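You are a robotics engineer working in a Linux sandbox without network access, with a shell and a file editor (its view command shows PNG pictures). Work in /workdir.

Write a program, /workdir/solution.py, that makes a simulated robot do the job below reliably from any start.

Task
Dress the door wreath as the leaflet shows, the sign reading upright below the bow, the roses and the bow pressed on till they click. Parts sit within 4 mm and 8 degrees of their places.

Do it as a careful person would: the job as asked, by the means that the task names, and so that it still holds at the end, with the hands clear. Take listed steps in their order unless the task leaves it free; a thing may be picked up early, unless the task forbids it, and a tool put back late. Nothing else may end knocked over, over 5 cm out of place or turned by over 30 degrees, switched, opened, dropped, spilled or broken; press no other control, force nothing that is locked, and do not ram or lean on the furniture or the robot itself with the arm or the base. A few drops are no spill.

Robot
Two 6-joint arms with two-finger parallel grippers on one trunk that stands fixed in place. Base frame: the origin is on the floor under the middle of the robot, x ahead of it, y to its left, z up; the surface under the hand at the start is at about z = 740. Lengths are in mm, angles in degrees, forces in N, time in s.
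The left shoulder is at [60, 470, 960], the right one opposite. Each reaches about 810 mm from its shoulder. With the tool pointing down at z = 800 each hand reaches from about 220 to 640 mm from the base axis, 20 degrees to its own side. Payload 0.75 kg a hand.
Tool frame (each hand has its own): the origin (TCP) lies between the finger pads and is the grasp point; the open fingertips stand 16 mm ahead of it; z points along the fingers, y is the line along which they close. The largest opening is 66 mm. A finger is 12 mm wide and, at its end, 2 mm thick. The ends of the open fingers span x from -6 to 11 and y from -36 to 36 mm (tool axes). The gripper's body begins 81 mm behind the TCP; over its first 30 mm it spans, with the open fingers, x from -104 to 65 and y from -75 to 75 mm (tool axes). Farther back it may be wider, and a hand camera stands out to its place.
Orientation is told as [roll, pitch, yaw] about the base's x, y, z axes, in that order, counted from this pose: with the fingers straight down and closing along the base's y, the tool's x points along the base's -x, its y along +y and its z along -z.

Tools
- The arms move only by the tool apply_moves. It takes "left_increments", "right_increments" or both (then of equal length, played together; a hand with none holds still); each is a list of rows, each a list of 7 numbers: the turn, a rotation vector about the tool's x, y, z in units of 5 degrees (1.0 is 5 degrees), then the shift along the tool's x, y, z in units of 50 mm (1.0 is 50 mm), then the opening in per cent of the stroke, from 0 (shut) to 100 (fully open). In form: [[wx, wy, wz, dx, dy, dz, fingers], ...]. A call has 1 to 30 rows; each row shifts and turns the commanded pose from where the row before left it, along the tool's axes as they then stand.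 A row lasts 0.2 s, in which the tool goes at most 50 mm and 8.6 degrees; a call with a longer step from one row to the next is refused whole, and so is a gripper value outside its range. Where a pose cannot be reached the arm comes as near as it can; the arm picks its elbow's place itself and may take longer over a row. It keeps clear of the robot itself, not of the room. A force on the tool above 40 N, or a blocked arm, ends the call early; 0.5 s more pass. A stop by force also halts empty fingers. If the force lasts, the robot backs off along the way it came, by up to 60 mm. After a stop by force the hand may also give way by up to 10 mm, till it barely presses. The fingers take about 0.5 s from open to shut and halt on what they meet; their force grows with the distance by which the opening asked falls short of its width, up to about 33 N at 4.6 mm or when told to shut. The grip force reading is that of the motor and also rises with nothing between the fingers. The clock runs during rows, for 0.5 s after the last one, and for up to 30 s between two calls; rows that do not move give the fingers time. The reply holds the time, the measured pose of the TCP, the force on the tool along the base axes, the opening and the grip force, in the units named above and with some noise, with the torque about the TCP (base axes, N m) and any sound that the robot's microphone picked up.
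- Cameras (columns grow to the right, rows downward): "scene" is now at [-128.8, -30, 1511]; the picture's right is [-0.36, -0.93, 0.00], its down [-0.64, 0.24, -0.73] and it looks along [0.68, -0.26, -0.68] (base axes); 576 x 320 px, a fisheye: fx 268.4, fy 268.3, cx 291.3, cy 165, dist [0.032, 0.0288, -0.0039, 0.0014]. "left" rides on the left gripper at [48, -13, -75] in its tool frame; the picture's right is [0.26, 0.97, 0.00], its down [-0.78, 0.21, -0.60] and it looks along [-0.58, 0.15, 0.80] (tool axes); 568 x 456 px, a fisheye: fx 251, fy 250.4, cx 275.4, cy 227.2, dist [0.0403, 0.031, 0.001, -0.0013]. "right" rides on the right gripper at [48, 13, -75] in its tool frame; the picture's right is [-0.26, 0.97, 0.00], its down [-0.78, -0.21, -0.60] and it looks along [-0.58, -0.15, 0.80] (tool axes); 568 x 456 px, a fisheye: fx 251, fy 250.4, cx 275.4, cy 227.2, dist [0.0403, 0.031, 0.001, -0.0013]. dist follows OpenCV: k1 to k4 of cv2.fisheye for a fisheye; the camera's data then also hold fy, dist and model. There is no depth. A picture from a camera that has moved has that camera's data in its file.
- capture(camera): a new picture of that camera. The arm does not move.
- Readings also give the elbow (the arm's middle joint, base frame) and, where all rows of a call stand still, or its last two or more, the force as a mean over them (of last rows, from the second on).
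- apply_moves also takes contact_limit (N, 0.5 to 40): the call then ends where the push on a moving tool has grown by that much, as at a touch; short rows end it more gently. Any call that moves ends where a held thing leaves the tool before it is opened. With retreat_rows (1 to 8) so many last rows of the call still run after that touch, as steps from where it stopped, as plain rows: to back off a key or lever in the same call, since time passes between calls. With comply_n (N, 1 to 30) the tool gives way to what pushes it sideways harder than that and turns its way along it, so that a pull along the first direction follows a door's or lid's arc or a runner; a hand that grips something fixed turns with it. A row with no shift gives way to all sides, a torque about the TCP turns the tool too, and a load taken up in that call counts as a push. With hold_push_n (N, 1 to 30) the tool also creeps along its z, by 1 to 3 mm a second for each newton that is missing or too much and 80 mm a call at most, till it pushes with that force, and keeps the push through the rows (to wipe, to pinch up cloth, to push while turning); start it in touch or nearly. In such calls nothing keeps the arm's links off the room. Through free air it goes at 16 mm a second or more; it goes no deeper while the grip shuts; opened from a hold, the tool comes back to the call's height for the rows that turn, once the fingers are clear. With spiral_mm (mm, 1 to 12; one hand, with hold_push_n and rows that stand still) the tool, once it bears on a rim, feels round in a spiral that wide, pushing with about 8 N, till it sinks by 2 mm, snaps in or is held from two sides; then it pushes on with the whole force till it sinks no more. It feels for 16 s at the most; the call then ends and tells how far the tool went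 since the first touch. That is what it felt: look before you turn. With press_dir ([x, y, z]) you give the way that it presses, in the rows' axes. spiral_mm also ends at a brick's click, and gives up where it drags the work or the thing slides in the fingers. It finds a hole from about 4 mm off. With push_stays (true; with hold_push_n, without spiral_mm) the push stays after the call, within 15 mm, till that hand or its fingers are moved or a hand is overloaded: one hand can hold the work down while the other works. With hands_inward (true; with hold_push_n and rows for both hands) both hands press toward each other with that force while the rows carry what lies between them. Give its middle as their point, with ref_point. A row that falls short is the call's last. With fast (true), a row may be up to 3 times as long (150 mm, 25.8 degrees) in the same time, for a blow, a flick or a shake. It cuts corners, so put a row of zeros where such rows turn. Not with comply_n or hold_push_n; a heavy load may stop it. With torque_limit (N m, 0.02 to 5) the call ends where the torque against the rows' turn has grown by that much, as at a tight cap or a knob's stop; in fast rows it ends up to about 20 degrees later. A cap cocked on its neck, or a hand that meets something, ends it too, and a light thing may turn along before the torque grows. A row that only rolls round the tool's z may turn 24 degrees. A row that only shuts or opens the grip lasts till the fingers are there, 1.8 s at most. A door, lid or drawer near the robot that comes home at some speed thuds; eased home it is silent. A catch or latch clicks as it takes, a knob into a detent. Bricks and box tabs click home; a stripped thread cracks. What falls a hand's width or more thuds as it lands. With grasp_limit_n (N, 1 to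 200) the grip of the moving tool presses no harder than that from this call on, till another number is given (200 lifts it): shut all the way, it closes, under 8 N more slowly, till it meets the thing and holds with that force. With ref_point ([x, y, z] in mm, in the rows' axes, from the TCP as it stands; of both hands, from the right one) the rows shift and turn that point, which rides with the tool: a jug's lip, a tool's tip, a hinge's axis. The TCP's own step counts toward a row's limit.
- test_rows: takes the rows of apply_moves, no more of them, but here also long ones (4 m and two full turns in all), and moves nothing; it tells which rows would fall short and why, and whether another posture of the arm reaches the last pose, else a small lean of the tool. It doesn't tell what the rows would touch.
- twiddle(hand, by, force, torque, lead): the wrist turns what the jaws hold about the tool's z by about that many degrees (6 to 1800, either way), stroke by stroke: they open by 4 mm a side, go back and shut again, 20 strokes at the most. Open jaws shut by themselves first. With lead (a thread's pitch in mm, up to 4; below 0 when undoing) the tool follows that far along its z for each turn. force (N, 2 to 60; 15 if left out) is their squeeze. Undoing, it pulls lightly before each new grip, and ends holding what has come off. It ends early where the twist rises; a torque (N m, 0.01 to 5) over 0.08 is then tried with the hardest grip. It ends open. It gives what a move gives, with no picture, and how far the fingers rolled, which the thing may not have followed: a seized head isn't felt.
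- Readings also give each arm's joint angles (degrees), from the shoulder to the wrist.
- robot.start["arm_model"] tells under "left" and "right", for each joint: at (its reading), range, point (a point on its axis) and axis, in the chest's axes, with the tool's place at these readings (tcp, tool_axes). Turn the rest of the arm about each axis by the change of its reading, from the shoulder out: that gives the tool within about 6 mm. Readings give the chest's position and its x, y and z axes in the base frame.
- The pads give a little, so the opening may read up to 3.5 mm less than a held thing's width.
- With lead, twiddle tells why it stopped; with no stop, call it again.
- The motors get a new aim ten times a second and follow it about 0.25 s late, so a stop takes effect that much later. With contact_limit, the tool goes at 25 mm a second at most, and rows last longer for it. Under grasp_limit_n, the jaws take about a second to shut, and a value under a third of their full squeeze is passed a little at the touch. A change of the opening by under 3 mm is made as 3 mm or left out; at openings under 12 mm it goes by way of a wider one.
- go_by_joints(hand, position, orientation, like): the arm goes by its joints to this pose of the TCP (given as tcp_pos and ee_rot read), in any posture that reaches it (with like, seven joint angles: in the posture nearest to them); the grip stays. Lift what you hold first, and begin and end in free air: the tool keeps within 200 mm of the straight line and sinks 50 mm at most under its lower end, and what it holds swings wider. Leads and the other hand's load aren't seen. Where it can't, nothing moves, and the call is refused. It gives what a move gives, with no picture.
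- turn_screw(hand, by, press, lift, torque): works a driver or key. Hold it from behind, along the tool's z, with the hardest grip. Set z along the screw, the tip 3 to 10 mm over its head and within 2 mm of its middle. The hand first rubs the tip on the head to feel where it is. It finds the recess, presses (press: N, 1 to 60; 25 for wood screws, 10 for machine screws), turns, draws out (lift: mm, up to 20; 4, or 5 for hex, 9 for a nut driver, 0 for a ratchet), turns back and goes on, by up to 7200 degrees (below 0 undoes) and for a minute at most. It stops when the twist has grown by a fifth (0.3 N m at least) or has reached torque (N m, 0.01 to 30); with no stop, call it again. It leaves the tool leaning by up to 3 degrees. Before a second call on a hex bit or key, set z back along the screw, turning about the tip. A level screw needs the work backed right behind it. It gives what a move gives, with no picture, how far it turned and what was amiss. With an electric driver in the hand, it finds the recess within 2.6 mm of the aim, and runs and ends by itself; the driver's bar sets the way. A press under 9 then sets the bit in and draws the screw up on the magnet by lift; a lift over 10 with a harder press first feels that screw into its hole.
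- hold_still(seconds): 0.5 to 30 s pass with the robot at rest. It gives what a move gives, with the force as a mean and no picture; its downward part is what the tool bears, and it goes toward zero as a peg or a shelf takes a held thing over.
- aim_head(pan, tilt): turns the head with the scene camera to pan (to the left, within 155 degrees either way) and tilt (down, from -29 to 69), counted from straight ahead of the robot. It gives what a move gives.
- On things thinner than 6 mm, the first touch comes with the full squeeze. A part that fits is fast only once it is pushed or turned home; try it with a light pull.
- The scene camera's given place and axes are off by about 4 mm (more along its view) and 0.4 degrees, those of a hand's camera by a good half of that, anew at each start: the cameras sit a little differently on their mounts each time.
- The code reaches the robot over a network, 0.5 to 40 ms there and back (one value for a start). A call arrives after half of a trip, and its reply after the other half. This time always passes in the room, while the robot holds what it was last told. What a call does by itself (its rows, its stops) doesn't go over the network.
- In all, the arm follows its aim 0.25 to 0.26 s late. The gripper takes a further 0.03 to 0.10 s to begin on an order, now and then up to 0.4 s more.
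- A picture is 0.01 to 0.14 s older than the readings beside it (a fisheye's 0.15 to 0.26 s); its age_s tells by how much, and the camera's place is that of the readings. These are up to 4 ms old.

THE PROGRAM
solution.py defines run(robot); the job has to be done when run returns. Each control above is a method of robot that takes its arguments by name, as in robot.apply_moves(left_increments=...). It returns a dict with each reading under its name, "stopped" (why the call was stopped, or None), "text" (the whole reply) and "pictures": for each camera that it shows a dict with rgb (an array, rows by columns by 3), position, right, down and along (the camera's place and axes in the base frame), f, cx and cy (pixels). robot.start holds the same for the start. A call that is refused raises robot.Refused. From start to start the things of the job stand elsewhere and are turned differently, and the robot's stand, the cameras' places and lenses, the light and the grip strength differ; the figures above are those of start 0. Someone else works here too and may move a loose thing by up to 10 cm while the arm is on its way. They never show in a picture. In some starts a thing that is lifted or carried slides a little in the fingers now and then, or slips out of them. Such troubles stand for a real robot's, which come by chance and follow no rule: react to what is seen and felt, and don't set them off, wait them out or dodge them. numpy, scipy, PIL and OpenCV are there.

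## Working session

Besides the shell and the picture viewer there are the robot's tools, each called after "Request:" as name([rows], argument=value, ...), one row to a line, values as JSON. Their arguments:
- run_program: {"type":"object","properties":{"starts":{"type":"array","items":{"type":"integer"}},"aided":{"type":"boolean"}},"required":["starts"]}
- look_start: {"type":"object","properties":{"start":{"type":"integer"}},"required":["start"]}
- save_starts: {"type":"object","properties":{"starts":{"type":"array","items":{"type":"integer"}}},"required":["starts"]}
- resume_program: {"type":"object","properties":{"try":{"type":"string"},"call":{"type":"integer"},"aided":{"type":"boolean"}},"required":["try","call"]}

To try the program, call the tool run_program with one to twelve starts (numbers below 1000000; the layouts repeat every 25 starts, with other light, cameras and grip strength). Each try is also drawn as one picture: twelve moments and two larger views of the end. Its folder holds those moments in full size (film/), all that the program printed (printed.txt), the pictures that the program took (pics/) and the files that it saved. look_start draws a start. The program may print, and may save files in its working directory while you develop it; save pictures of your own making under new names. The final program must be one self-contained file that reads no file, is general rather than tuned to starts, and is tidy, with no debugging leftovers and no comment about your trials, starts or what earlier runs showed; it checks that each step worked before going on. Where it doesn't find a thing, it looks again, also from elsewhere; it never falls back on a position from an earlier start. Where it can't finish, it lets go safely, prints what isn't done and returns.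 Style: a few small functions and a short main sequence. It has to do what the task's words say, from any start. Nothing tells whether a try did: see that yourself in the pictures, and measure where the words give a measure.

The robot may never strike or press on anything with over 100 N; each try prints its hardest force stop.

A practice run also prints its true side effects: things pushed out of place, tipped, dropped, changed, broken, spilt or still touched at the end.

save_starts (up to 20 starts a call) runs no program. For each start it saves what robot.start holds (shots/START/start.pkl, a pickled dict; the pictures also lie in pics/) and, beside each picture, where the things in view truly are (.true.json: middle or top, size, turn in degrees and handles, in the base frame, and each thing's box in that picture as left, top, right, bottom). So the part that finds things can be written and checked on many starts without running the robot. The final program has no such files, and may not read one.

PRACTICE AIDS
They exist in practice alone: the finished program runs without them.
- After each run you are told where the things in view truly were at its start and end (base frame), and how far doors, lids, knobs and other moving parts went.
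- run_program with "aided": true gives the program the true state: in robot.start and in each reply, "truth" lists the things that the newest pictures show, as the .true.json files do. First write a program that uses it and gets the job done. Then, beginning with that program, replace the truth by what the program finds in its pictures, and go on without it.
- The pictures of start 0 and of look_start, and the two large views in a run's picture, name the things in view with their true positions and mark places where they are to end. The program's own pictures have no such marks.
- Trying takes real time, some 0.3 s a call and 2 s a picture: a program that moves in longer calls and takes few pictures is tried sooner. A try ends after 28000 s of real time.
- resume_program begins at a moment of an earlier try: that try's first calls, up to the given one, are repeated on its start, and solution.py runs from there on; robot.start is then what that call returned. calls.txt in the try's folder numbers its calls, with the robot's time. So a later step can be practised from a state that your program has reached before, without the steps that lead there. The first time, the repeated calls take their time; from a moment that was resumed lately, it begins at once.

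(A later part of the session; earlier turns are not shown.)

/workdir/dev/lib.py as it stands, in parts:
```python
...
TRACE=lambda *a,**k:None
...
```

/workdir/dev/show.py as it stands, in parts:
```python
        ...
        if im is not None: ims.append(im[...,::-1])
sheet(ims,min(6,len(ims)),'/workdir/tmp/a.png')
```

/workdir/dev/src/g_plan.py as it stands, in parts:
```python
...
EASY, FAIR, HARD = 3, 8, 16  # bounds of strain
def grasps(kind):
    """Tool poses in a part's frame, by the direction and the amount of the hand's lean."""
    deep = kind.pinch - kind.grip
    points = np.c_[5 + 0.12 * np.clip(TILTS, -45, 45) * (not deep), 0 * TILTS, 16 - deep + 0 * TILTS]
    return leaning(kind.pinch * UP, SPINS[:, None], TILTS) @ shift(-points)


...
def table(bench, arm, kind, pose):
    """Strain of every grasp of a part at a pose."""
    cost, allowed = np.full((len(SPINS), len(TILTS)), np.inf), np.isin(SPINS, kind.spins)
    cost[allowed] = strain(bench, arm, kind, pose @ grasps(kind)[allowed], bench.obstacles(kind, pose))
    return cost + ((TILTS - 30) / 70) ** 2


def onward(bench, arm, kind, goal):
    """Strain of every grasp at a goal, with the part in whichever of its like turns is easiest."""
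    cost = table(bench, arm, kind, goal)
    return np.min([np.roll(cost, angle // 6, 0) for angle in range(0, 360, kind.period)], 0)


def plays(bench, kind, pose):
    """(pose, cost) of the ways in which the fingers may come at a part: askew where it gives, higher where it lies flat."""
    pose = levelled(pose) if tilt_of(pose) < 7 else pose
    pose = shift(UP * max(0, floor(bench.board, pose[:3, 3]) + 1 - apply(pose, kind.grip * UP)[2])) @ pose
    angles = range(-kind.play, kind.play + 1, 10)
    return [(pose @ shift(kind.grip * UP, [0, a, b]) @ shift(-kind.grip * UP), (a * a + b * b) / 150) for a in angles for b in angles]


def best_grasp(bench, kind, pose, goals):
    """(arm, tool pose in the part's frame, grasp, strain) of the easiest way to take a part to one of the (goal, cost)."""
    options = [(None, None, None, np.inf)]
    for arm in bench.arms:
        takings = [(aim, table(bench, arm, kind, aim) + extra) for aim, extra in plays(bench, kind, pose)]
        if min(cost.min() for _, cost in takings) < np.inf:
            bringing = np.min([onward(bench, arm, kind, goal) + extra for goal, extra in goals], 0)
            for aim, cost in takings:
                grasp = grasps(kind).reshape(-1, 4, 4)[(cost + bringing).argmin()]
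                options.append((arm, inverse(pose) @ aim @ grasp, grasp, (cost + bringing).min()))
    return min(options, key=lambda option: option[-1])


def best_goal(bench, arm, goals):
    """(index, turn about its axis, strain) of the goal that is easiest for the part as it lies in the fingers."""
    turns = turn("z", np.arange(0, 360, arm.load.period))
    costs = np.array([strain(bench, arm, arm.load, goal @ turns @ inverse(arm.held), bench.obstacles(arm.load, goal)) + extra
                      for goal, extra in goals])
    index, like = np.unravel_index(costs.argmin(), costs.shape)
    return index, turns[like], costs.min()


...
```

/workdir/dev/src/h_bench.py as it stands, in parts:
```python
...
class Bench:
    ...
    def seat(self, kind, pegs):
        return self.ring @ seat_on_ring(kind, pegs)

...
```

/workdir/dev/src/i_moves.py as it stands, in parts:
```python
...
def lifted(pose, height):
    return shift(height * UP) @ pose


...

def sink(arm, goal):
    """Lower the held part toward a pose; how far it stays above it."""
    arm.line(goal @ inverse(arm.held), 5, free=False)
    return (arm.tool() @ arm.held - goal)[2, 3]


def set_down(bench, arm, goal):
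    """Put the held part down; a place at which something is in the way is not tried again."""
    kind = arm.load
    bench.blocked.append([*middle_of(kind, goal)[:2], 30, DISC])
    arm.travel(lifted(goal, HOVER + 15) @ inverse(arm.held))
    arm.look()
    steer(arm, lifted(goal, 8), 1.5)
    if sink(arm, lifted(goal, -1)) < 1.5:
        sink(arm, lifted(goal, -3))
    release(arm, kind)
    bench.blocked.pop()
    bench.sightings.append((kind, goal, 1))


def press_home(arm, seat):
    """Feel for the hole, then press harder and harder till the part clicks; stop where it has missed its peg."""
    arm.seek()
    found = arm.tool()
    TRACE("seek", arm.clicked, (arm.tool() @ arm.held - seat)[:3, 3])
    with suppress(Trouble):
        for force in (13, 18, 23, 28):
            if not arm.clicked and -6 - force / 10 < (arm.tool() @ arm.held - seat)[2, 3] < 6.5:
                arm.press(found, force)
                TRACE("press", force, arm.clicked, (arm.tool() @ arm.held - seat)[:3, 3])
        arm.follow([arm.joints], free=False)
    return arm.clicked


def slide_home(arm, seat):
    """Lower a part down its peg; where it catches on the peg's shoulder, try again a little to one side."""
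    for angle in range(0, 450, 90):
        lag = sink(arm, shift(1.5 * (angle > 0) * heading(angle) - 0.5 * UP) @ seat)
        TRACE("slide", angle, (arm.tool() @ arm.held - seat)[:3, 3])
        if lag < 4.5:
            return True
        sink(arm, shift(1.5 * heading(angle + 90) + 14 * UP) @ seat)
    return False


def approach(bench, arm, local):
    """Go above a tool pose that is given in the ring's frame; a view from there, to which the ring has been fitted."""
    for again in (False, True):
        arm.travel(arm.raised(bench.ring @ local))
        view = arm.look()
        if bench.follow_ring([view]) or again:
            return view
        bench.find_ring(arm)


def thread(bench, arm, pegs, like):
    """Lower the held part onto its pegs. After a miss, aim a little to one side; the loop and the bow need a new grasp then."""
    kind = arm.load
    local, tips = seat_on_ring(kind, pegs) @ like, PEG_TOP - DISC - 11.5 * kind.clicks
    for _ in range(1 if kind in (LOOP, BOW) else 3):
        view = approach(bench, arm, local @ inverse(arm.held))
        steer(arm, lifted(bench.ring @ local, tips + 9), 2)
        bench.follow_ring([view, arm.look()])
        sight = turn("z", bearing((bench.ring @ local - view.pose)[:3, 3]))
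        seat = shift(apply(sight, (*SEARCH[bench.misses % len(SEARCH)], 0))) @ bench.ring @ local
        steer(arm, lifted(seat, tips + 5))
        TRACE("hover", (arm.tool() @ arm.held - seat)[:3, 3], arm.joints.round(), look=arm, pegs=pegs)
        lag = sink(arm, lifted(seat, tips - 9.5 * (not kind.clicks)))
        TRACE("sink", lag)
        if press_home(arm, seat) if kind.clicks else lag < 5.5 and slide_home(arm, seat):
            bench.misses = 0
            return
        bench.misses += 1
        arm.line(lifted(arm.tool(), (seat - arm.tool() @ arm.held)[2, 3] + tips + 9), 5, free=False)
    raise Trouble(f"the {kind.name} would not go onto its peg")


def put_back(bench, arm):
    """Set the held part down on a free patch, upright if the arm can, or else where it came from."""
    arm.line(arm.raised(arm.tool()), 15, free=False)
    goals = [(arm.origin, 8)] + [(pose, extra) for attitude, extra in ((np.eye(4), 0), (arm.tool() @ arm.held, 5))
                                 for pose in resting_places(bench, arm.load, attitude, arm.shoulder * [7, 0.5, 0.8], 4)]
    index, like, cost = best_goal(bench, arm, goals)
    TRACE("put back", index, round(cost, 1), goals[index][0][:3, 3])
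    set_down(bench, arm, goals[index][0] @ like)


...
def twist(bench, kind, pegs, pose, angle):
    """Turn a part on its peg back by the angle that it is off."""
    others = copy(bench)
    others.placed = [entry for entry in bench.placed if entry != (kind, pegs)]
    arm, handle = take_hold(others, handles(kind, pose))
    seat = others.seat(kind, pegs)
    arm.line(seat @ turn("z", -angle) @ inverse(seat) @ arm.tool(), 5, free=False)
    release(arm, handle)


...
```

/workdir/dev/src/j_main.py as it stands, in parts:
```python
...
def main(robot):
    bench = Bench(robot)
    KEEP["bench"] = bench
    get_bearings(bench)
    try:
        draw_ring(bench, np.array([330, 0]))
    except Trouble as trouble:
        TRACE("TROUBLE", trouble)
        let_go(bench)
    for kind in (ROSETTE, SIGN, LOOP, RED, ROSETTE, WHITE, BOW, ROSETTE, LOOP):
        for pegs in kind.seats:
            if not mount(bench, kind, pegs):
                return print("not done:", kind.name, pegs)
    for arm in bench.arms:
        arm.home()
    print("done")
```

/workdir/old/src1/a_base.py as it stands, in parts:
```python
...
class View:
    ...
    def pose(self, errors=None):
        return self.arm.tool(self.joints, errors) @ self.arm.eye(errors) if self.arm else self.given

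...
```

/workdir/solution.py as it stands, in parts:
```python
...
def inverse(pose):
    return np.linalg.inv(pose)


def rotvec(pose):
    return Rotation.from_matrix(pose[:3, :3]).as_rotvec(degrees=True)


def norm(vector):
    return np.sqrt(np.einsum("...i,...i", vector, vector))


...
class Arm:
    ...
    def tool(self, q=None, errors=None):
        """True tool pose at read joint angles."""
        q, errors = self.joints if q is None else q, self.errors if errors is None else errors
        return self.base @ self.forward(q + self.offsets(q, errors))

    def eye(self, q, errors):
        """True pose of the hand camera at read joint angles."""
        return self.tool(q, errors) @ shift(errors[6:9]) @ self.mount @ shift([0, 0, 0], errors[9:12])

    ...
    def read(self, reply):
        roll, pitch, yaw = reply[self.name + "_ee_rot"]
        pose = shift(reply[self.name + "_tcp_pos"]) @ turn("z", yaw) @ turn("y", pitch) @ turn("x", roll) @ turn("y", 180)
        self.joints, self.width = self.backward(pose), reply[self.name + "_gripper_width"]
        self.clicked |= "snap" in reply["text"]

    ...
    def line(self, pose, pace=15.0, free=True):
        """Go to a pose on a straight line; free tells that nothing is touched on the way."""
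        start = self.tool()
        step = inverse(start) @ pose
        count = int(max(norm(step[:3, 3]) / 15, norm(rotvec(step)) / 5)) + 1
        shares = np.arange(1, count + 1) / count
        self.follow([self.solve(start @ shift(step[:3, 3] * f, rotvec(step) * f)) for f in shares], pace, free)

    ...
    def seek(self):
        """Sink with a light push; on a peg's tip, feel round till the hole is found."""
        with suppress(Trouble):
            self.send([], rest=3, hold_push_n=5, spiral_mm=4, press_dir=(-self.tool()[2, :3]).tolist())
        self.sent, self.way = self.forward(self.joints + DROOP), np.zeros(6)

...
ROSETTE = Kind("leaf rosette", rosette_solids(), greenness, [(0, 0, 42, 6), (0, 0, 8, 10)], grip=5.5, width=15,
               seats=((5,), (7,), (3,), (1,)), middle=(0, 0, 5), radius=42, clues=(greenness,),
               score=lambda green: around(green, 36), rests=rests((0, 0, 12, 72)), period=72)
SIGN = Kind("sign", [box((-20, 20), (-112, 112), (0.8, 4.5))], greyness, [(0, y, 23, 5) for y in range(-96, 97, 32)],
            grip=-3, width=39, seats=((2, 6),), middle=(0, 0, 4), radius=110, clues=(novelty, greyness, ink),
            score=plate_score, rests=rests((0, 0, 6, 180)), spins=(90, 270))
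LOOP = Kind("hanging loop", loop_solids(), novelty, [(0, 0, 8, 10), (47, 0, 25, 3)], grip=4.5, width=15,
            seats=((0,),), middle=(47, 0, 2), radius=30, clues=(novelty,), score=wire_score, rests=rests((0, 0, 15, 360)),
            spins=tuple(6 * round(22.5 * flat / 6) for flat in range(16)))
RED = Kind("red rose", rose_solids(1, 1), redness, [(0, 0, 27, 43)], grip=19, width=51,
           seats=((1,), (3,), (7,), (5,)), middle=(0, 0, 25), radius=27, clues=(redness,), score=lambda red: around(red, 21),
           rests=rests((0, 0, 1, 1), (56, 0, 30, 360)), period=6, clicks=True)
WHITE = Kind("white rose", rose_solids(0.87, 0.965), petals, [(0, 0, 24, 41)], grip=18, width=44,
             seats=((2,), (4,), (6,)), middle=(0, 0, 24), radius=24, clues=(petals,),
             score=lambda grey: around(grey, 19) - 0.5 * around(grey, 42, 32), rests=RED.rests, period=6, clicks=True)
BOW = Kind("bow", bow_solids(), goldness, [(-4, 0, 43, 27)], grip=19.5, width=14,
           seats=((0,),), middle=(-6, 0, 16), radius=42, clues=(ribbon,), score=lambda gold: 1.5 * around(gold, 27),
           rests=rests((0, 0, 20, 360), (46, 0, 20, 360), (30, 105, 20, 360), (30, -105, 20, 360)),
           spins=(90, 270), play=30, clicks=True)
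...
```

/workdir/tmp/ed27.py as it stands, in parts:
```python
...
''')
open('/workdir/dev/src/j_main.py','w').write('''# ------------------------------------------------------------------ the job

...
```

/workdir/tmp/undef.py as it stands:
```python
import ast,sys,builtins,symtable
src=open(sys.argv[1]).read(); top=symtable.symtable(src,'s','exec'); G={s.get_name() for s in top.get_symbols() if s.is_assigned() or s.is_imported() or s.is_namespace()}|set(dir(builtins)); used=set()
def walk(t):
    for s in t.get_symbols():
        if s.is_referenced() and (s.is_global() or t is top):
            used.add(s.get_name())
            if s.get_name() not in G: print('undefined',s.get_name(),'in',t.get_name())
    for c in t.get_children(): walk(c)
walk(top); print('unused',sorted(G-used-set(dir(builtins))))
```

```bash
cd /workdir; for s in 0 3 6 7 9 14; do echo == $s; grep -h EXP runs/028_start$s/notes.txt; done
```

```text
== 0
[254] EXP seek [12.9, -3.0] ([775.0, 780.0], 0) [0.0, 2.0]
[277] EXP rock [12.7, 9.1, 5.6, 1.6] ([775.0, 785.0], 1) [1.0, 0.0]
[294] EXP circle [16.5, 12.5, 8.7, 3.9] ([777.0, 787.0], 1) [1.0, -2.0]
[308] EXP rock2 [12.8, 5.2, 1.0] ([775.0, 784.0], 1) [3.0, 0.0]
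[324] EXP old [14.7, 5.5, 5.6, 1.2] ([775.0, 784.0], 1) [0.0, -1.0]
[341] EXP drop [11.8, 10.1] ([774.0, 793.0], 4) [0.0, -1.0]
[408] EXP seek [13.2, -0.7] ([775.0, 781.0], 2) [1.0, 0.0]
[422] EXP circle [12.3, 4.8, 0.8] ([774.0, 782.0], 3) [0.0, 1.0]
[445] EXP old [13.2, 11.9, 11.8, 4.9, 1.3] ([774.0, 783.0], 4) [0.0, 3.0]
[478] EXP rock [13.3, 6.7, 3.7, 3.5, 3.1] ([774.0, 782.0], 5) [2.0, 1.0]
[493] EXP rock2 [13.3, 6.5, 2.1] ([774.0, 782.0], 5) [2.0, 3.0]
[523] EXP drop [12.4, 6.9] ([775.0, 780.0], 0) [-1.0, 0.0]
[580] EXP rock [12.2, 12.3, 11.9, 11.8, 11.9, 11.8] ([786.0, 792.0], 0) [2.0, 3.0]
[594] EXP circle [10.2, 1.8] ([775.0, 783.0], 1) [0.0, 2.0]
[611] EXP rock2 [11.4, 5.6, 1.2] ([775.0, 781.0], 1) [0.0, 1.0]
[632] EXP old [13.7, 11.9, 6.2, 6.3, 5.9, 0.8] ([775.0, 781.0], 0) [0.0, 1.0]
[648] EXP seek [12.6, 5.9, -1.5] ([775.0, 780.0], 0) [0.0, -3.0]
[668] EXP drop [12.3, 11.0] ([786.0, 792.0], 0) [0.0, 0.0]
[717] EXP seek [12.9, 0.3] ([775.0, 780.0], 1) [-3.0, -4.0]
[733] EXP rock2 [13.0, 6.4, 1.3] ([775.0, 782.0], 1) [2.0, 3.0]
[752] EXP rock [13.2, 11.9, 11.9, 11.8, 11.8, 11.8] ([786.0, 792.0], 1) [2.0, 2.0]
[768] EXP old [13.3, 11.2, 1.8] ([775.0, 784.0], 2) [2.0, 4.0]
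[784] EXP circle [13.5, 6.6, 0.3] ([775.0, 781.0], 1) [-1.0, 1.0]
[803] EXP drop [13.3, 13.0] ([786.0, 792.0], 0) [1.0, 2.0]
== 3
[253] EXP circle [11.2, 3.2] ([778.0, 784.0], 0) [1.0, 1.0]
[273] EXP seek [11.0, -0.9] ([775.0, 780.0], 0) [0.0, 1.0]
[291] EXP rock2 [11.8, 8.0, 3.4] ([775.0, 787.0], 2) [1.0, -1.0]
[306] EXP old [11.3, 0.7] ([775.0, 781.0], 0) [0.0, 1.0]
[322] EXP rock [11.6, 6.1, 5.5, 4.8, 4.9, 4.8] ([775.0, 792.0], 3) [1.0, -2.0]
[343] EXP drop [12.7, 9.3] ([786.0, 792.0], 0) [0.0, 0.0]
[393] EXP rock2 [9.9, 4.4, 0.4] ([775.0, 781.0], 0) [0.0, -1.0]
[408] EXP old [12.7, 10.5, 1.1] ([776.0, 782.0], 0) [1.0, 0.0]
[425] EXP rock [11.5, 4.5, -0.5] ([775.0, 780.0], 1) [0.0, 0.0]
[441] EXP seek [12.1, -4.0] ([775.0, 780.0], 0) [1.0, 0.0]
[454] EXP circle [9.4, 0.8] ([778.0, 785.0], 1) [1.0, -4.0]
[474] EXP drop [14.8, 6.6] ([775.0, 780.0], 0) [0.0, 0.0]
[536] EXP rock2 [13.3, 11.2, 11.0, 10.9, 11.1, 10.9] ([786.0, 792.0], 0) [2.0, -2.0]
[551] EXP circle [11.3, 11.0, 4.2, 0.2] ([775.0, 781.0], 0) [3.0, -2.0]
[566] EXP seek [14.2, -0.6] ([775.0, 780.0], 1) [-1.0, 2.0]
[582] EXP old [12.8, 10.8, 5.3, 1.5] ([775.0, 784.0], 1) [1.0, -1.0]
[602] EXP rock [15.7, 13.1, 11.3, 11.0, 11.0, 10.9] ([786.0, 792.0], 0) [1.0, -1.0]
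[621] EXP drop [12.9, 11.1] ([775.0, 780.0], 0) [0.0, 0.0]
[673] EXP seek [12.1, -0.1] ([775.0, 780.0], 0) [1.0, 1.0]
[686] EXP old [12.4, 0.5] ([775.0, 782.0], 1) [0.0, 0.0]
[699] EXP circle [12.6, 5.2, -0.0] ([775.0, 780.0], 0) [0.0, -4.0]
[715] EXP rock2 [11.5, 6.8, 1.6] ([775.0, 784.0], 1) [0.0, -1.0]
[738] EXP rock [13.2, 10.3, 7.2, 5.8, 5.8, 5.7] ([774.0, 793.0], 3) [2.0, -2.0]
[777] EXP drop [13.3, 8.3] ([775.0, 780.0], 0) [0.0, 0.0]
== 6
[208] EXP rock2 [13.6, 11.9, 8.9, 5.3, 0.1] ([775.0, 780.0], 1) [0.0, -1.0]
[220] EXP old [13.5, 0.9] ([775.0, 781.0], 0) [0.0, 0.0]
[236] EXP rock [11.6, 5.8, 0.3] ([775.0, 781.0], 0) [1.0, 0.0]
[249] EXP circle [11.9, 4.8, 0.7] ([775.0, 780.0], 1) [-1.0, -1.0]
[261] EXP seek [12.5, -0.2] ([775.0, 780.0], 0) [0.0, 0.0]
[279] EXP drop [11.8, 7.4] ([774.0, 793.0], 4) [0.0, 0.0]
[336] EXP old [14.3, 4.4, 5.6, 5.6, 3.6] ([775.0, 789.0], 2) [0.0, -1.0]
[356] EXP seek [13.8, 5.5, -2.4] ([775.0, 780.0], 0) [-1.0, 0.0]
[373] EXP rock2 [12.3, 10.7, 10.5, 10.6, 10.4, 10.2] ([786.0, 792.0], 1) [1.0, -1.0]
[389] EXP rock [11.4, 9.0, 3.8, 1.2] ([775.0, 784.0], 1) [0.0, 0.0]
[404] EXP circle [12.5, 6.3, 0.6] ([775.0, 783.0], 1) [-1.0, -2.0]
[422] EXP drop [11.5, 6.1] ([774.0, 793.0], 4) [0.0, 0.0]
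[477] EXP seek [12.7, -0.5] ([775.0, 780.0], 0) [0.0, 0.0]
[491] EXP old [13.7, 0.6] ([776.0, 781.0], 0) [0.0, 0.0]
[507] EXP rock [13.0, 9.3, 4.6, 3.3] ([775.0, 787.0], 2) [3.0, -1.0]
[521] EXP circle [11.6, 4.9, 0.1] ([775.0, 781.0], 0) [0.0, -1.0]
[536] EXP rock2 [12.4, 6.8, 1.8] ([775.0, 785.0], 1) [0.0, -1.0]
[554] EXP drop [12.5, 11.3] ([775.0, 780.0], 0) [0.0, 0.0]
[604] EXP seek [11.0, -1.4] ([775.0, 780.0], 0) [0.0, 0.0]
[623] EXP old [12.9, 2.5] ([777.0, 783.0], 1) [0.0, 0.0]
[637] EXP rock2 [11.7, 7.1, 3.3] ([775.0, 787.0], 2) [0.0, -1.0]
[658] EXP rock [12.3, 10.9, 11.1, 11.0, 11.0, 10.9] ([786.0, 792.0], 0) [0.0, 0.0]
[675] EXP circle [11.6, 3.3] ([776.0, 785.0], 1) [1.0, -1.0]
[693] EXP drop [11.7, 11.1] ([786.0, 792.0], 0) [0.0, 0.0]
== 7
[214] EXP seek [12.5, -3.5] ([775.0, 780.0], 0) [4.0, -2.0]
[231] EXP rock2 [12.9, 10.3, 10.3, 5.3, -0.1] ([775.0, 782.0], 1) [1.0, 1.0]
[252] EXP circle [11.7, 3.8, -0.3] ([775.0, 780.0], 0) [0.0, 1.0]
[264] EXP old [11.5, -0.2] ([775.0, 781.0], 0) [0.0, 0.0]
[281] EXP rock [12.7, 11.1, 8.2, 5.1, 0.8] ([775.0, 782.0], 1) [-1.0, 1.0]
[302] EXP drop [12.6, 11.1] ([786.0, 791.0], 0) [0.0, 0.0]
[354] EXP old [11.4, 1.4] ([775.0, 784.0], 2) [0.0, 0.0]
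[370] EXP rock2 [12.3, 7.3, 1.9] ([775.0, 785.0], 2) [1.0, -1.0]
[383] EXP rock [12.6, 8.1, 2.7] ([777.0, 784.0], 2) [0.0, -2.0]
[400] EXP circle [12.5, 5.5, 0.4] ([775.0, 781.0], 2) [-2.0, 0.0]
[421] EXP seek [13.6, -0.7] ([775.0, 781.0], 1) [-3.0, 3.0]
[441] EXP drop [11.9, 6.2] ([775.0, 780.0], 0) [0.0, 0.0]
[493] EXP old [12.5, 0.7] ([775.0, 782.0], 2) [0.0, 0.0]
[511] EXP seek [13.4, -0.2] ([775.0, 780.0], 1) [-4.0, 3.0]
[526] EXP circle [12.4, 5.0, -0.0] ([775.0, 781.0], 2) [0.0, -1.0]
[543] EXP rock [12.7, 11.2, 6.3, 3.0] ([777.0, 785.0], 1) [0.0, 0.0]
[561] EXP rock2 [13.1, 10.8, 5.9, 1.9] ([776.0, 784.0], 1) [2.0, -1.0]
[583] EXP drop [12.6, 8.8] ([775.0, 780.0], 0) [0.0, 0.0]
[639] EXP circle [11.4, 3.6, 0.1] ([775.0, 780.0], 0) [-1.0, -2.0]
[653] EXP old [12.6, 0.4] ([775.0, 781.0], 0) [0.0, 0.0]
[668] EXP seek [12.5, -4.1] ([775.0, 780.0], 0) [1.0, 0.0]
[687] EXP rock [12.8, 9.1, 9.1, 8.6, 8.9, 8.8] ([786.0, 792.0], 1) [0.0, 0.0]
[703] EXP rock2 [11.7, 7.8, 2.9] ([775.0, 787.0], 2) [-1.0, 0.0]
[721] EXP drop [13.8, 8.7] ([775.0, 780.0], 0) [0.0, 0.0]
== 9
[218] EXP old [13.2, 12.5, 1.7] ([775.0, 782.0], 2) [2.0, -1.0]
[230] EXP circle [12.3, 3.2] ([777.0, 783.0], 1) [0.0, 0.0]
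[248] EXP seek [12.3, -1.7] ([775.0, 780.0], 1) [0.0, 1.0]
[264] EXP rock2 [14.1, 11.5, 7.0, 2.4] ([777.0, 783.0], 1) [0.0, 0.0]
[282] EXP rock [12.4, 7.9, 3.3] ([775.0, 786.0], 2) [0.0, -1.0]
[304] EXP drop [12.5, 11.6] ([775.0, 780.0], 0) [0.0, 0.0]
[358] EXP seek [13.0, 0.4] ([775.0, 781.0], 2) [-2.0, 3.0]
[378] EXP circle [10.6, 1.8] ([775.0, 783.0], 2) [1.0, 0.0]
[395] EXP rock [14.3, 12.1, 12.0, 11.7, 11.8, 11.6] ([786.0, 792.0], 2) [1.0, -1.0]
[409] EXP rock2 [11.9, 5.4, 0.7] ([775.0, 781.0], 1) [1.0, 0.0]
[434] EXP old [12.6, 6.4, 6.4, 0.4] ([775.0, 781.0], 1) [0.0, 0.0]
[458] EXP drop [14.6, 12.0] ([786.0, 792.0], 0) [0.0, 0.0]
[512] EXP old [13.9, 12.4, 1.8] ([774.0, 783.0], 2) [2.0, -1.0]
[528] EXP circle [13.0, 4.8, 0.8] ([775.0, 781.0], 2) [2.0, -2.0]
[544] EXP rock2 [13.4, 10.1, 4.2, 1.1] ([774.0, 781.0], 3) [3.0, -1.0]
[557] EXP seek [12.5, 6.4, -1.7] ([775.0, 781.0], 1) [-1.0, -1.0]
[587] EXP rock [13.0, 12.0, 11.8, 11.6, 11.5, 11.5] ([786.0, 792.0], 0) [0.0, 0.0]
[604] EXP drop [11.6, 11.5] ([786.0, 792.0], 0) [1.0, -2.0]
[659] EXP seek [11.9, -1.9] ([775.0, 780.0], 0) [1.0, -1.0]
[676] EXP circle [14.7, 7.3, 0.3] ([775.0, 781.0], 0) [1.0, -2.0]
[691] EXP old [11.2, 1.1] ([775.0, 782.0], 1) [0.0, 0.0]
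[714] EXP rock2 [13.5, 12.0, 11.9, 11.7, 11.6, 11.8] ([786.0, 792.0], 1) [2.0, -1.0]
[730] EXP rock [12.3, 7.7, 3.7, 1.7] ([775.0, 784.0], 1) [1.0, 0.0]
[750] EXP drop [13.5, 7.5] ([775.0, 780.0], 0) [0.0, 0.0]
== 14
[255] EXP old [12.3, 1.2] ([776.0, 781.0], 0) [0.0, 0.0]
[269] EXP seek [15.0, -0.7] ([775.0, 780.0], 0) [-1.0, 2.0]
[284] EXP circle [13.2, 10.4, 7.3, 4.8] ([779.0, 787.0], 1) [4.0, 0.0]
[303] EXP rock2 [15.5, 11.7, 10.9, 9.0, 7.5, 5.4] ([777.0, 790.0], 2) [3.0, 0.0]
[319] EXP rock [11.0, 8.1, 5.5, 5.2, 5.0, 5.0] ([775.0, 792.0], 3) [1.0, 0.0]
[336] EXP drop [12.1, 8.6] ([774.0, 793.0], 4) [0.0, 0.0]
[384] EXP old [11.3, -0.1] ([775.0, 780.0], 1) [0.0, 0.0]
[399] EXP circle [13.8, 7.5, 1.9] ([777.0, 783.0], 1) [3.0, 0.0]
[413] EXP rock [12.2, 7.4, 2.6] ([775.0, 786.0], 2) [1.0, -1.0]
[426] EXP seek [11.5, -2.7] ([775.0, 780.0], 1) [-1.0, 0.0]
[443] EXP rock2 [13.8, 9.5, 5.5, 1.5] ([776.0, 784.0], 1) [1.0, -1.0]
[461] EXP drop [14.4, 11.1] ([775.0, 780.0], 0) [0.0, 0.0]
[510] EXP rock2 [11.8, 5.7, -0.0] ([775.0, 780.0], 0) [0.0, 0.0]
[526] EXP circle [14.4, 8.4, 2.9] ([778.0, 783.0], 0) [2.0, -1.0]
[539] EXP rock [11.7, 4.8, -0.3] ([775.0, 780.0], 0) [1.0, 0.0]
[555] EXP old [15.3, 10.8, 3.4] ([779.0, 784.0], 1) [1.0, -1.0]
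[567] EXP seek [12.8, -3.7] ([775.0, 780.0], 0) [3.0, -3.0]
[590] EXP drop [14.9, 8.9] ([775.0, 780.0], 0) [0.0, 0.0]
[643] EXP rock [13.6, 8.3, 3.3] ([775.0, 788.0], 2) [1.0, -1.0]
[658] EXP old [11.9, 5.4, 2.4] ([775.0, 786.0], 2) [0.0, 1.0]
[674] EXP seek [14.9, -0.7] ([775.0, 780.0], 0) [-1.0, 1.0]
[687] EXP rock2 [11.9, 6.5, 0.5] ([775.0, 782.0], 1) [2.0, 1.0]
[701] EXP circle [12.4, 5.2, -0.6] ([775.0, 781.0], 0) [3.0, -1.0]
[720] EXP drop [12.2, 8.2] ([775.0, 780.0], 0) [0.0, 0.0]
```

```bash
cd /workdir; cat dev/tries.py; python3 dev/tries.py 27 leaf | head -70; python3 dev/tries.py 27 hanging | head -40
```

```text
import sys,re,glob,numpy as np
run=int(sys.argv[1]); only=sys.argv[2] if len(sys.argv)>2 else ''
def vec(s): return np.array(s.split(),float)
tot={}
for d in sorted(glob.glob(f'/workdir/runs/{run:03d}_start*')):
    cur=None; rows=[]
    for l in open(d+'/notes.txt'):
        m=re.match(r'\[(\d+)\] (.*)',l)
        if not m: continue
        n,t=m.groups()
        if t.startswith('grab'): cur=dict(n=n,kind=t[5:8],tries=[],end=''); rows.append(cur)
        elif cur is None: continue
        elif t.startswith('hover'):
            v=re.findall(r'\[([-\d. e+]+)\]',t); q=vec(v[1]); e=None
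            if len(v)>2: e=vec(v[2]); tilt=re.search(r'tilt (\d+)',t)[1]
            cur['tries'].append(f"({e[0]:.0f},{e[1]:.0f},z{e[2]-vec(v[0])[2]:.0f},t{tilt})" if e is not None else '()'); cur.setdefault('q',q)
        elif t.startswith('sink'): cur['tries'][-1]+=f"{float(t.split()[1]):.0f}"
        elif t.startswith('slide'): cur['tries'][-1]+='s'
        elif t.startswith('press'): cur['tries'][-1]+='p' if 'False' in t else 'P'
        elif t.startswith('check'): cur['end']='OK'
        elif t.startswith('TROUBLE') and not cur['end']: cur['end']='FAIL'
    for r in rows:
        if r['tries']:
            tot.setdefault(r['kind'],[]).append(len(r['tries']) if r['end']=='OK' else 0)
            if only=='all' or only and r['kind'] in only or not only and (len(r['tries'])>1 or r['end']!='OK'): print(d.split('start')[1],r['n'],r['kind'],r['q'].astype(int).tolist(),' '.join(r['tries'][:4]),len(r['tries']),r['end'])
for k,v in tot.items(): print(k,''.join(map(str,v)))
10 232 lea [64, 49, 61, -5, 49, 2] (-0,-1,z-4,t4)3ss 1 OK
10 402 lea [53, 55, 55, -6, 28, 7] (0,-1,z0,t0)-4s 1 OK
10 729 lea [56, 35, 88, -29, 47, 80] (1,-0,z-1,t1)2ss 1 OK
10 884 lea [47, 46, 69, -24, 39, 49] (36,-5,z-0,t1)3s 1 OK
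10 1005 lea [47, 37, 88, -21, 20, 31] (2,-1,z-0,t0)1s 1 OK
10 1348 lea [44, 43, 71, 0, 44, -2] (-2,0,z3,t1)0s 1 OK
10 1569 lea [62, 48, 60, -1, 52, 5] (2,9,z9,t1)3sssss (-1,-2,z6,t6)3s 2 OK
11 199 lea [61, 50, 60, 6, 50, -28] (-1,1,z1,t0)1s 1 OK
11 321 lea [51, 58, 53, 21, 31, -39] (-0,0,z-0,t0)-1s 1 OK
11 401 lea [46, 33, 94, 30, 48, -86] (-2,0,z-1,t1)0s 1 OK
11 480 lea [47, 47, 66, -13, 49, 11] (0,0,z-1,t0)3s 1 OK
13 217 lea [61, 51, 58, 3, 54, -16] (-0,1,z-0,t0)2ss 1 OK
13 305 lea [49, 60, 46, 17, 39, -31] (2,0,z-1,t1)5ss 1 OK
13 381 lea [54, 37, 82, -3, 58, -5] (1,-0,z0,t0)1s 1 OK
13 462 lea [41, 42, 75, 7, 40, -23] (-0,1,z-2,t0)-0s 1 OK
14 241 lea [61, 50, 57, 1, 61, -3] (1,-1,z-1,t1)1s 1 OK
14 319 lea [52, 56, 50, -6, 43, 11] (2,-0,z-2,t2)9 (4,-2,z-1,t1)9 (-0,0,z-5,t6)5sssss (3,0,z-6,t7)1ss 4 OK
14 511 lea [52, 34, 87, -1, 57, -9] (0,0,z0,t0)1s 1 OK
14 625 lea [44, 38, 83, -14, 34, 29] (1,-0,z-1,t0)-0s 1 OK
15 192 lea [52, 48, 65, -11, 38, 15] (-0,-1,z0,t1)3s 1 OK
15 328 lea [43, 48, 63, 6, 47, -15] (-1,-1,z-1,t1)2s 1 OK
15 413 lea [44, 27, 100, 1, 56, 8] (1,-0,z-2,t1)2s 1 OK
15 525 lea [29, 36, 84, 18, 49, -54] (-0,-1,z0,t0)2s 1 OK
16 220 lea [58, 38, 79, 5, 64, -11] (1,-2,z-1,t1)0s 1 OK
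16 297 lea [48, 44, 68, -2, 54, 23] (0,-0,z-0,t0)3s 1 OK
16 383 lea [48, 20, 110, 4, 51, -13] (-0,-1,z0,t1)0s 1 OK
16 463 lea [49, 31, 103, -54, 46, 109] (1,-0,z-0,t1)1s 1 OK
17 228 lea [64, 50, 56, 1, 73, -21] (1,-2,z-1,t0)2s 1 OK
17 315 lea [50, 48, 63, 11, 43, -21] (1,-1,z-1,t1)-0ss 1 OK
17 398 lea [56, 27, 98, 0, 54, 22] (-0,1,z-1,t0)-0s 1 OK
17 482 lea [52, 34, 92, -37, 42, 84] (2,0,z-0,t0)1s 1 OK
4 205 lea [59, 56, 54, 11, 32, -18] (-1,1,z2,t0)0s 1 OK
4 1785 lea [54, 41, 74, -3, 52, 8] (-0,-0,z-1,t1)3ss 1 OK
4 1869 lea [43, 52, 57, -3, 42, 3] (2,-2,z0,t0)6 (1,-3,z-0,t0)2s 2 OK
6 231 lea [66, 46, 64, -2, 59, -13] (-2,1,z0,t1)2s 1 OK
6 350 lea [55, 51, 60, -4, 39, 3] (-0,-2,z-0,t0)-1s 1 OK
6 430 lea [59, 31, 93, -3, 56, 0] (-0,-1,z-1,t1)0s 1 OK
6 553 lea [46, 45, 67, -1, 63, -9] (-1,-1,z-2,t0)1s 1 OK
7 198 lea [60, 47, 63, -1, 56, -6] (-1,0,z-1,t1)1s 1 OK
7 312 lea [52, 54, 56, -15, 36, 25] (1,0,z-1,t1)2s 1 OK
7 391 lea [50, 36, 84, 3, 62, -11] (-0,0,z-3,t3)-0s 1 OK
7 501 lea [52, 35, 84, -2, 62, -5] (1,1,z-0,t1)-0s 1 OK
7 579 lea [38, 40, 78, 9, 42, -24] (0,-2,z-3,t1)-0s 1 OK
8 201 lea [59, 46, 65, 0, 54, 13] (-0,-0,z0,t0)4sss 1 OK
8 285 lea [44, 52, 58, 23, 36, -36] (-0,1,z-1,t1)0s 1 OK
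8 441 lea [49, 34, 87, 5, 59, 5] (-1,-1,z-1,t1)1s 1 OK
8 521 lea [44, 41, 77, -20, 44, 54] (0,1,z-1,t0)1s 1 OK
9 200 lea [64, 52, 57, -7, 48, 4] (-0,1,z-1,t1)0s 1 OK
9 314 lea [48, 59, 53, 38, 28, -54] (1,1,z-1,t0)3s 1 OK
9 393 lea [57, 39, 78, -5, 59, 9] (-0,2,z-1,t1)2s 1 OK
9 520 lea [34, 49, 68, 42, 53, -85] (0,0,z-0,t0)-0s 1 OK
lea 111111211111111141111111111111111211111111111111111
sig 511111111113
han 111111111111151
red 1011111111111111111111111111111111121111111111111
whi 0000000000000000000000111131111121111111111111211111111
bow 0000001111010111111
10 1288 han [40, 51, 59, 23, 43, -40] (-2,-2,z-7,t9)2s 1 OK
10 4820 han [48, 37, 81, 1, 46, 4] ()2ss 1 OK
11 746 han [40, 51, 61, 24, 38, -41] (0,0,z-2,t2)-1s 1 OK
13 626 han [43, 54, 53, 15, 44, -32] (2,0,z-2,t2)4s 1 OK
13 1358 han [43, 53, 55, 12, 45, -29] (2,2,z-4,t3)3s 1 OK
14 1042 han [41, 57, 56, 44, 28, -58] (2,2,z-4,t2)2s 1 OK
15 719 han [47, 59, 47, 3, 39, -3] (3,1,z-2,t3)-2s 1 OK
16 676 han [30, 39, 84, 43, 46, -85] (1,-1,z-1,t2)0s 1 OK
16 1429 han [38, 39, 79, 14, 44, -20] (3,-2,z-3,t1)2s 1 OK
17 646 han [42, 55, 56, 41, 47, -68] (-0,-0,z-4,t2)0s 1 OK
4 2089 han [41, 61, 38, -7, 61, 19] (2,-0,z-1,t1)-2s 1 OK
6 798 han [41, 55, 52, 33, 53, -61] (-0,1,z-2,t2)2s 1 OK
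7 753 han [43, 59, 46, 19, 44, -31] (2,2,z-4,t2)1ss 1 OK
8 735 han [43, 58, 48, 12, 41, -14] (2,2,z-3,t4)11 (4,4,z-3,t3)9 ()4sssss ()0sssss 5 OK
9 721 han [41, 52, 58, 14, 42, -15] (3,1,z-6,t4)1s 1 OK
lea 111111211111111141111111111111111211111111111111111
sig 511111111113
han 111111111111151
red 1011111111111111111111111111111111121111111111111
whi 0000000000000000000000111131111121111111111111211111111
bow 0000001111010111111
```

```bash
cd /workdir; cp -r dev/src old/src_028; cat tmp/sub.py; cat > tmp/p1.py <<'EOF'
import sys; sys.path.insert(0,'/workdir/tmp')
from sub import *
I='/workdir/dev/src/i_moves.py'; G='/workdir/dev/src/g_plan.py'; J='/workdir/dev/src/j_main.py'; H='/workdir/dev/src/h_bench.py'
def rep(f,a,b):
    s=open(f).read(); assert s.count(a)==1,(s.count(a),a); open(f,'w').write(s.replace(a,b))
def btw(f,a,b,new):
    s=open(f).read(); i=s.index(a); j=s.index(b,i+1); open(f,'w').write(s[:i]+new+s[j:])
btw(I,'def slide_home','def approach','''def slide_home(arm, seat):
    """Lower a part that is on its peg's tip; where it catches on the peg's shoulder, feel for the way on."""
    if arm.load is not SIGN:
        sink(arm, lifted(seat, -0.5))
    for _ in range(3):
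        TRACE("slide", (arm.tool() @ arm.held - seat)[:3, 3])
        if above(arm, seat) > 3.5:
            arm.seek()


''')
btw(I,'def sink','def set_down','''def above(arm, goal):
    """How far the held part is above a pose."""
    return (arm.tool() @ arm.held - goal)[2, 3]


def sink(arm, goal):
    """Lower the held part toward a pose; how far it stays above it."""
    arm.line(goal @ inverse(arm.held), 5, free=False)
    return above(arm, goal)


''')
rep(I,'< (arm.tool() @ arm.held - seat)[2, 3] < 6.5','< above(arm, seat) < 6.5')
rep(I,'''        if press_home(arm, seat) if kind.clicks else lag < 5.5 and slide_home(arm, seat):
            bench.misses = 0
            return
''','''        if press_home(arm, seat) if kind.clicks else lag < 5.5:
            bench.misses = 0
            return kind.clicks or slide_home(arm, seat)
''')
rep(I,'(seat - arm.tool() @ arm.held)[2, 3] + tips + 9','tips + 9 - above(arm, seat)')
rep(I,'''    seat = others.seat(kind, pegs)
    arm.line(seat''','''    bench.ring, seat = others.ring, others.seat(kind, pegs)
    arm.line(seat''')
btw(G,'def best_grasp','def best_goal','''def distrust(reach, grasp):
    """Extra strain of taking a part straight to its seat where the fingers came at it much askew."""
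    return HARD * (norm(rotvec(inverse(reach) @ grasp)) > 16)


def best_grasp(bench, kind, pose, goals):
    """(arm, tool pose in the part's frame, grasp, strain) of the easiest way to take a part to one of the (goal, cost)."""
    options = [(None, None, None, np.inf)]
    for arm in bench.arms:
        takings = [(inverse(pose) @ aim, table(bench, arm, kind, aim) + extra) for aim, extra in plays(bench, kind, pose)]
        if min(cost.min() for _, cost in takings) < np.inf:
            first, *others = [onward(bench, arm, kind, goal) + extra for goal, extra in goals]
            for askew, cost in takings:
                cost += np.min([first + distrust(askew, np.eye(4)), *others], 0)
                grasp = grasps(kind).reshape(-1, 4, 4)[cost.argmin()]
                options.append((arm, askew @ grasp, grasp, cost.min()))
    return min(options, key=lambda option: option[-1])


''')
rep(I,'''    index, like, cost = best_goal(bench, arm, goals)
    TRACE("goal"''','''    index, like, cost = best_goal(bench, arm, [(goals[0][0], distrust(reach, grasp)), *goals[1:]])
    TRACE("goal"''')
rep(J,'(ROSETTE, SIGN, LOOP, RED, ROSETTE, WHITE, BOW, ROSETTE, LOOP)','(ROSETTE, SIGN, LOOP, RED, WHITE, ROSETTE, LOOP, BOW, ROSETTE, LOOP)')
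EOF
python3 tmp/p1.py; dev/mk.sh; python3 tmp/undef.py solution.py; cat dev/lib.py; cat dev/show.py; cat dev/n.sh
```

```text
def sub(f,a,b,n=1):
    s=open('/workdir/dev/src/'+f).read(); assert a in s,(f,a); open('/workdir/dev/src/'+f,'w').write(s.replace(a,b) if n==0 else s.replace(a,b,n))
def between(f,a,b,new):
    s=open('/workdir/dev/src/'+f).read(); i=s.index(a); j=s.index(b,i) if b else len(s); open('/workdir/dev/src/'+f,'w').write(s[:i]+new+s[j:])
unused ['PEG_NAMES', 'run']
import sys, glob, pickle, time
sys.path.insert(0,'/workdir/dev')
for f in sorted(glob.glob('/workdir/dev/src/[a-w]_*.py')): exec(compile(open(f).read(),f,'exec'))
TRACE=lambda *a,**k:None
from view import sheet
from truths import truth as truth0
np.set_printoptions(precision=2,suppress=True,linewidth=220)
class Rb:
    def __init__(s,start): s.start=start
def shot(n): return pickle.load(open(f'/workdir/shots/{n}/start.pkl','rb'))
def rgb(v): return (np.clip(v.colour,0,1)*255).astype(np.uint8)
def crop(view,c,half,solids=(),n=300,gamma=1,solids2=()):
    eye=view.pose[:3,3]; d=np.asarray(c,float)-eye; D=norm(d); d/=D
    r=np.cross(d,[0,0,1.]); r/=norm(r); u=np.cross(r,d); a=np.linspace(-half,half,n)
    uv=view.project(c+a[None,:,None]*r-a[:,None,None]*u).astype(np.float32)
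    im=cv2.remap(rgb(view),uv,None,cv2.INTER_CUBIC)
    if gamma!=1: im=(255*(im/255.)**gamma).astype(np.uint8)
    for S,col in((solids,(0,255,255)),(solids2,(255,0,255))):
      if len(S):
        P,N,_=outline(view.project,S,3.0); ok=sample(view.clear,view.project(P))[0]>.9; Q=P-eye; Q=Q*(D/(Q@d))[:,None]
        for x,y,o in zip(Q@r,Q@u,ok): cv2.circle(im,(int(round((x+half)/(2*half)*(n-1))),int(round((half-y)/(2*half)*(n-1)))),1 if o else 0,col,-1)
    return im
def mkview(im,pose,focus,centre,dist,hand=None):
    v=View(dict(rgb=im,f=focus[0],fy=focus[1],cx=centre[0],cy=centre[1],dist=list(dist),position=pose[:3,3],right=pose[:3,0],down=pose[:3,1],along=pose[:3,2]))
    if hand is not None: v.name,v.tool=hand[:2]; v.hide(v.tool,finger_solids(hand[2]),6)
    return v
def data(n,tag='020'):
    o=pickle.load(open(f'/workdir/runs/{tag}_start{n}/views.pkl','rb'))
    return dict(scene=mkview(*o['scene'][0]),truth=o['scene'][1],survey=[mkview(*p) for p,_ in o['survey']],close=[(t,[mkview(*p) for p,_ in V],[x for _,x in V]) for t,V in o['close']])
def runlog(tag): return pickle.load(open(glob.glob(f'/workdir/runs/{tag}')[0]+'/log.pkl','rb'))
def u8(x): return (np.clip(x,0,1)*255).astype(np.uint8)
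KN={'red rose head':RED,'white rose head':WHITE,'leaf rosette':ROSETTE,'gold bow':BOW,'hanging loop':LOOP,'welcome sign':SIGN}
def tpose(t):
    k=KN[t['name']]; off={BOW:[12,0,0],LOOP:[-31.5,0,0],ROSETTE:[0,4.2,0]}.get(k,[0,0,0]); z=t['foot_top_z'][0]
    if k is LOOP and z in(748,739): z+=1
    return shift([*t['centre'][:2],z])@turn('z',t['yaw']+90)@shift(off)
def data2(n,tag='021'):
    o=pickle.load(open(f'/workdir/runs/{tag}_start{n}/views.pkl','rb'))
    T={}
    for a,V in o['survey'].items():
        for p,tr in V:
            for t in tr: T[t['name'],tuple(t['centre'])]=t
    return dict(scene=mkview(*o['scene'][0]),truth=list(T.values()),survey={a:[mkview(*p) for p,_ in V] for a,V in o['survey'].items()},close=[(t,V) for t,V in o['close']],cal=o['cal'],start=o['start'])
def tboard(n):
    b=[t for t in truth0(n%25) if 'board' in t['name']][0]; return shift(b['centre'])@turn('z',b['yaw']+90)
import json, os
class Replay:
    """Views of a finished run by call number (as in notes.txt)."""
    def __init__(s,run,start):
        s.d=glob.glob(f'/workdir/runs/{run:03d}_start{start}')[0]; s.L=pickle.load(open(s.d+'/log.pkl','rb'))
        F=sorted((f for f in glob.glob(s.d+'/pics/*.png') if '/000_' not in f),key=lambda f:int(os.path.basename(f).split('_')[0]))
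        s.files=dict(zip(s.caps(1,99999),F))
        s.arms={a:Arm(Rb(shot(0)),a) for a in('left','right')}
        if os.path.exists(s.d+'/cal.pkl'):
            for a,(e,b,m) in pickle.load(open(s.d+'/cal.pkl','rb')).items(): s.arms[a].errors,s.arms[a].base,s.arms[a].mount=e,b,m
        else:
            for h in pickle.load(open(s.d+'/hand.pkl','rb')): s.arms[h['hand'][0][0][5][0]].errors=h['errors']
            for a,arm in s.arms.items():
                n=[n for n in s.caps(1,200) if s.L[n-1][1]['camera']==a][0]; arm.read(s.L[n-2][2]); arm.mount=inverse(arm.forward(arm.joints))@camera_pose(s.pic(n,a))
    def pic(s,n,a):
        f=s.files[n][:-4]; p=json.load(open(f+'.json')); p['rgb']=cv2.imread(f+'.png')[...,::-1]; return p
    def caps(s,a,b): return [n for n in range(a,min(b,len(s.L))+1) if s.L[n-1][0]=='capture']
    def view(s,n):
        a=s.L[n-1][1]['camera']
        if a=='scene': return View(s.pic(n,a))
        s.arms[a].read(s.L[n-2][2]); return View(s.pic(n,a),s.arms[a])
    def truth(s,n): return s.L[n-1][2].get('truth',[])
    def last(s,n,count=3): return [s.view(c) for c in s.caps(max(1,n-80),n)[-count:]]
import sys,cv2,glob,numpy as np
sys.path.insert(0,'/workdir/dev')
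from view import sheet
ims=[]; d=None
for a in sys.argv[1:]:
    if '_' in a: r,s=a.split('_'); d=glob.glob(f'/workdir/runs/{int(r):03d}_start{s}')[0]; continue
    lo,*hi=a.split('-')
    for i in range(int(lo),int((hi or [lo])[0])+1):
        im=cv2.imread(f'{d}/draw/{i}.jpg')
        if im is not None: ims.append(im[...,::-1])
sheet(ims,min(6,len(ims)),'/workdir/tmp/a.png')
#!/bin/bash
# usage: n.sh run start from to [regex]
awk -v a=$3 -v b=$4 'match($0,/^\[[0-9]+\]/){n=substr($0,2,RLENGTH-2)+0} n>=a&&n<=b' /workdir/runs/$(printf %03d $1)_start$2/notes.txt | tr -s ' ' | sed 's/\[ /[/g; s/ \]/]/g; s/hanging loop/loop/; s/leaf rosette/rosette/; s/\. / /g; s/\.\]/]/g' | grep -E "${5:-.}" | cut -c1-${W:-170}
```

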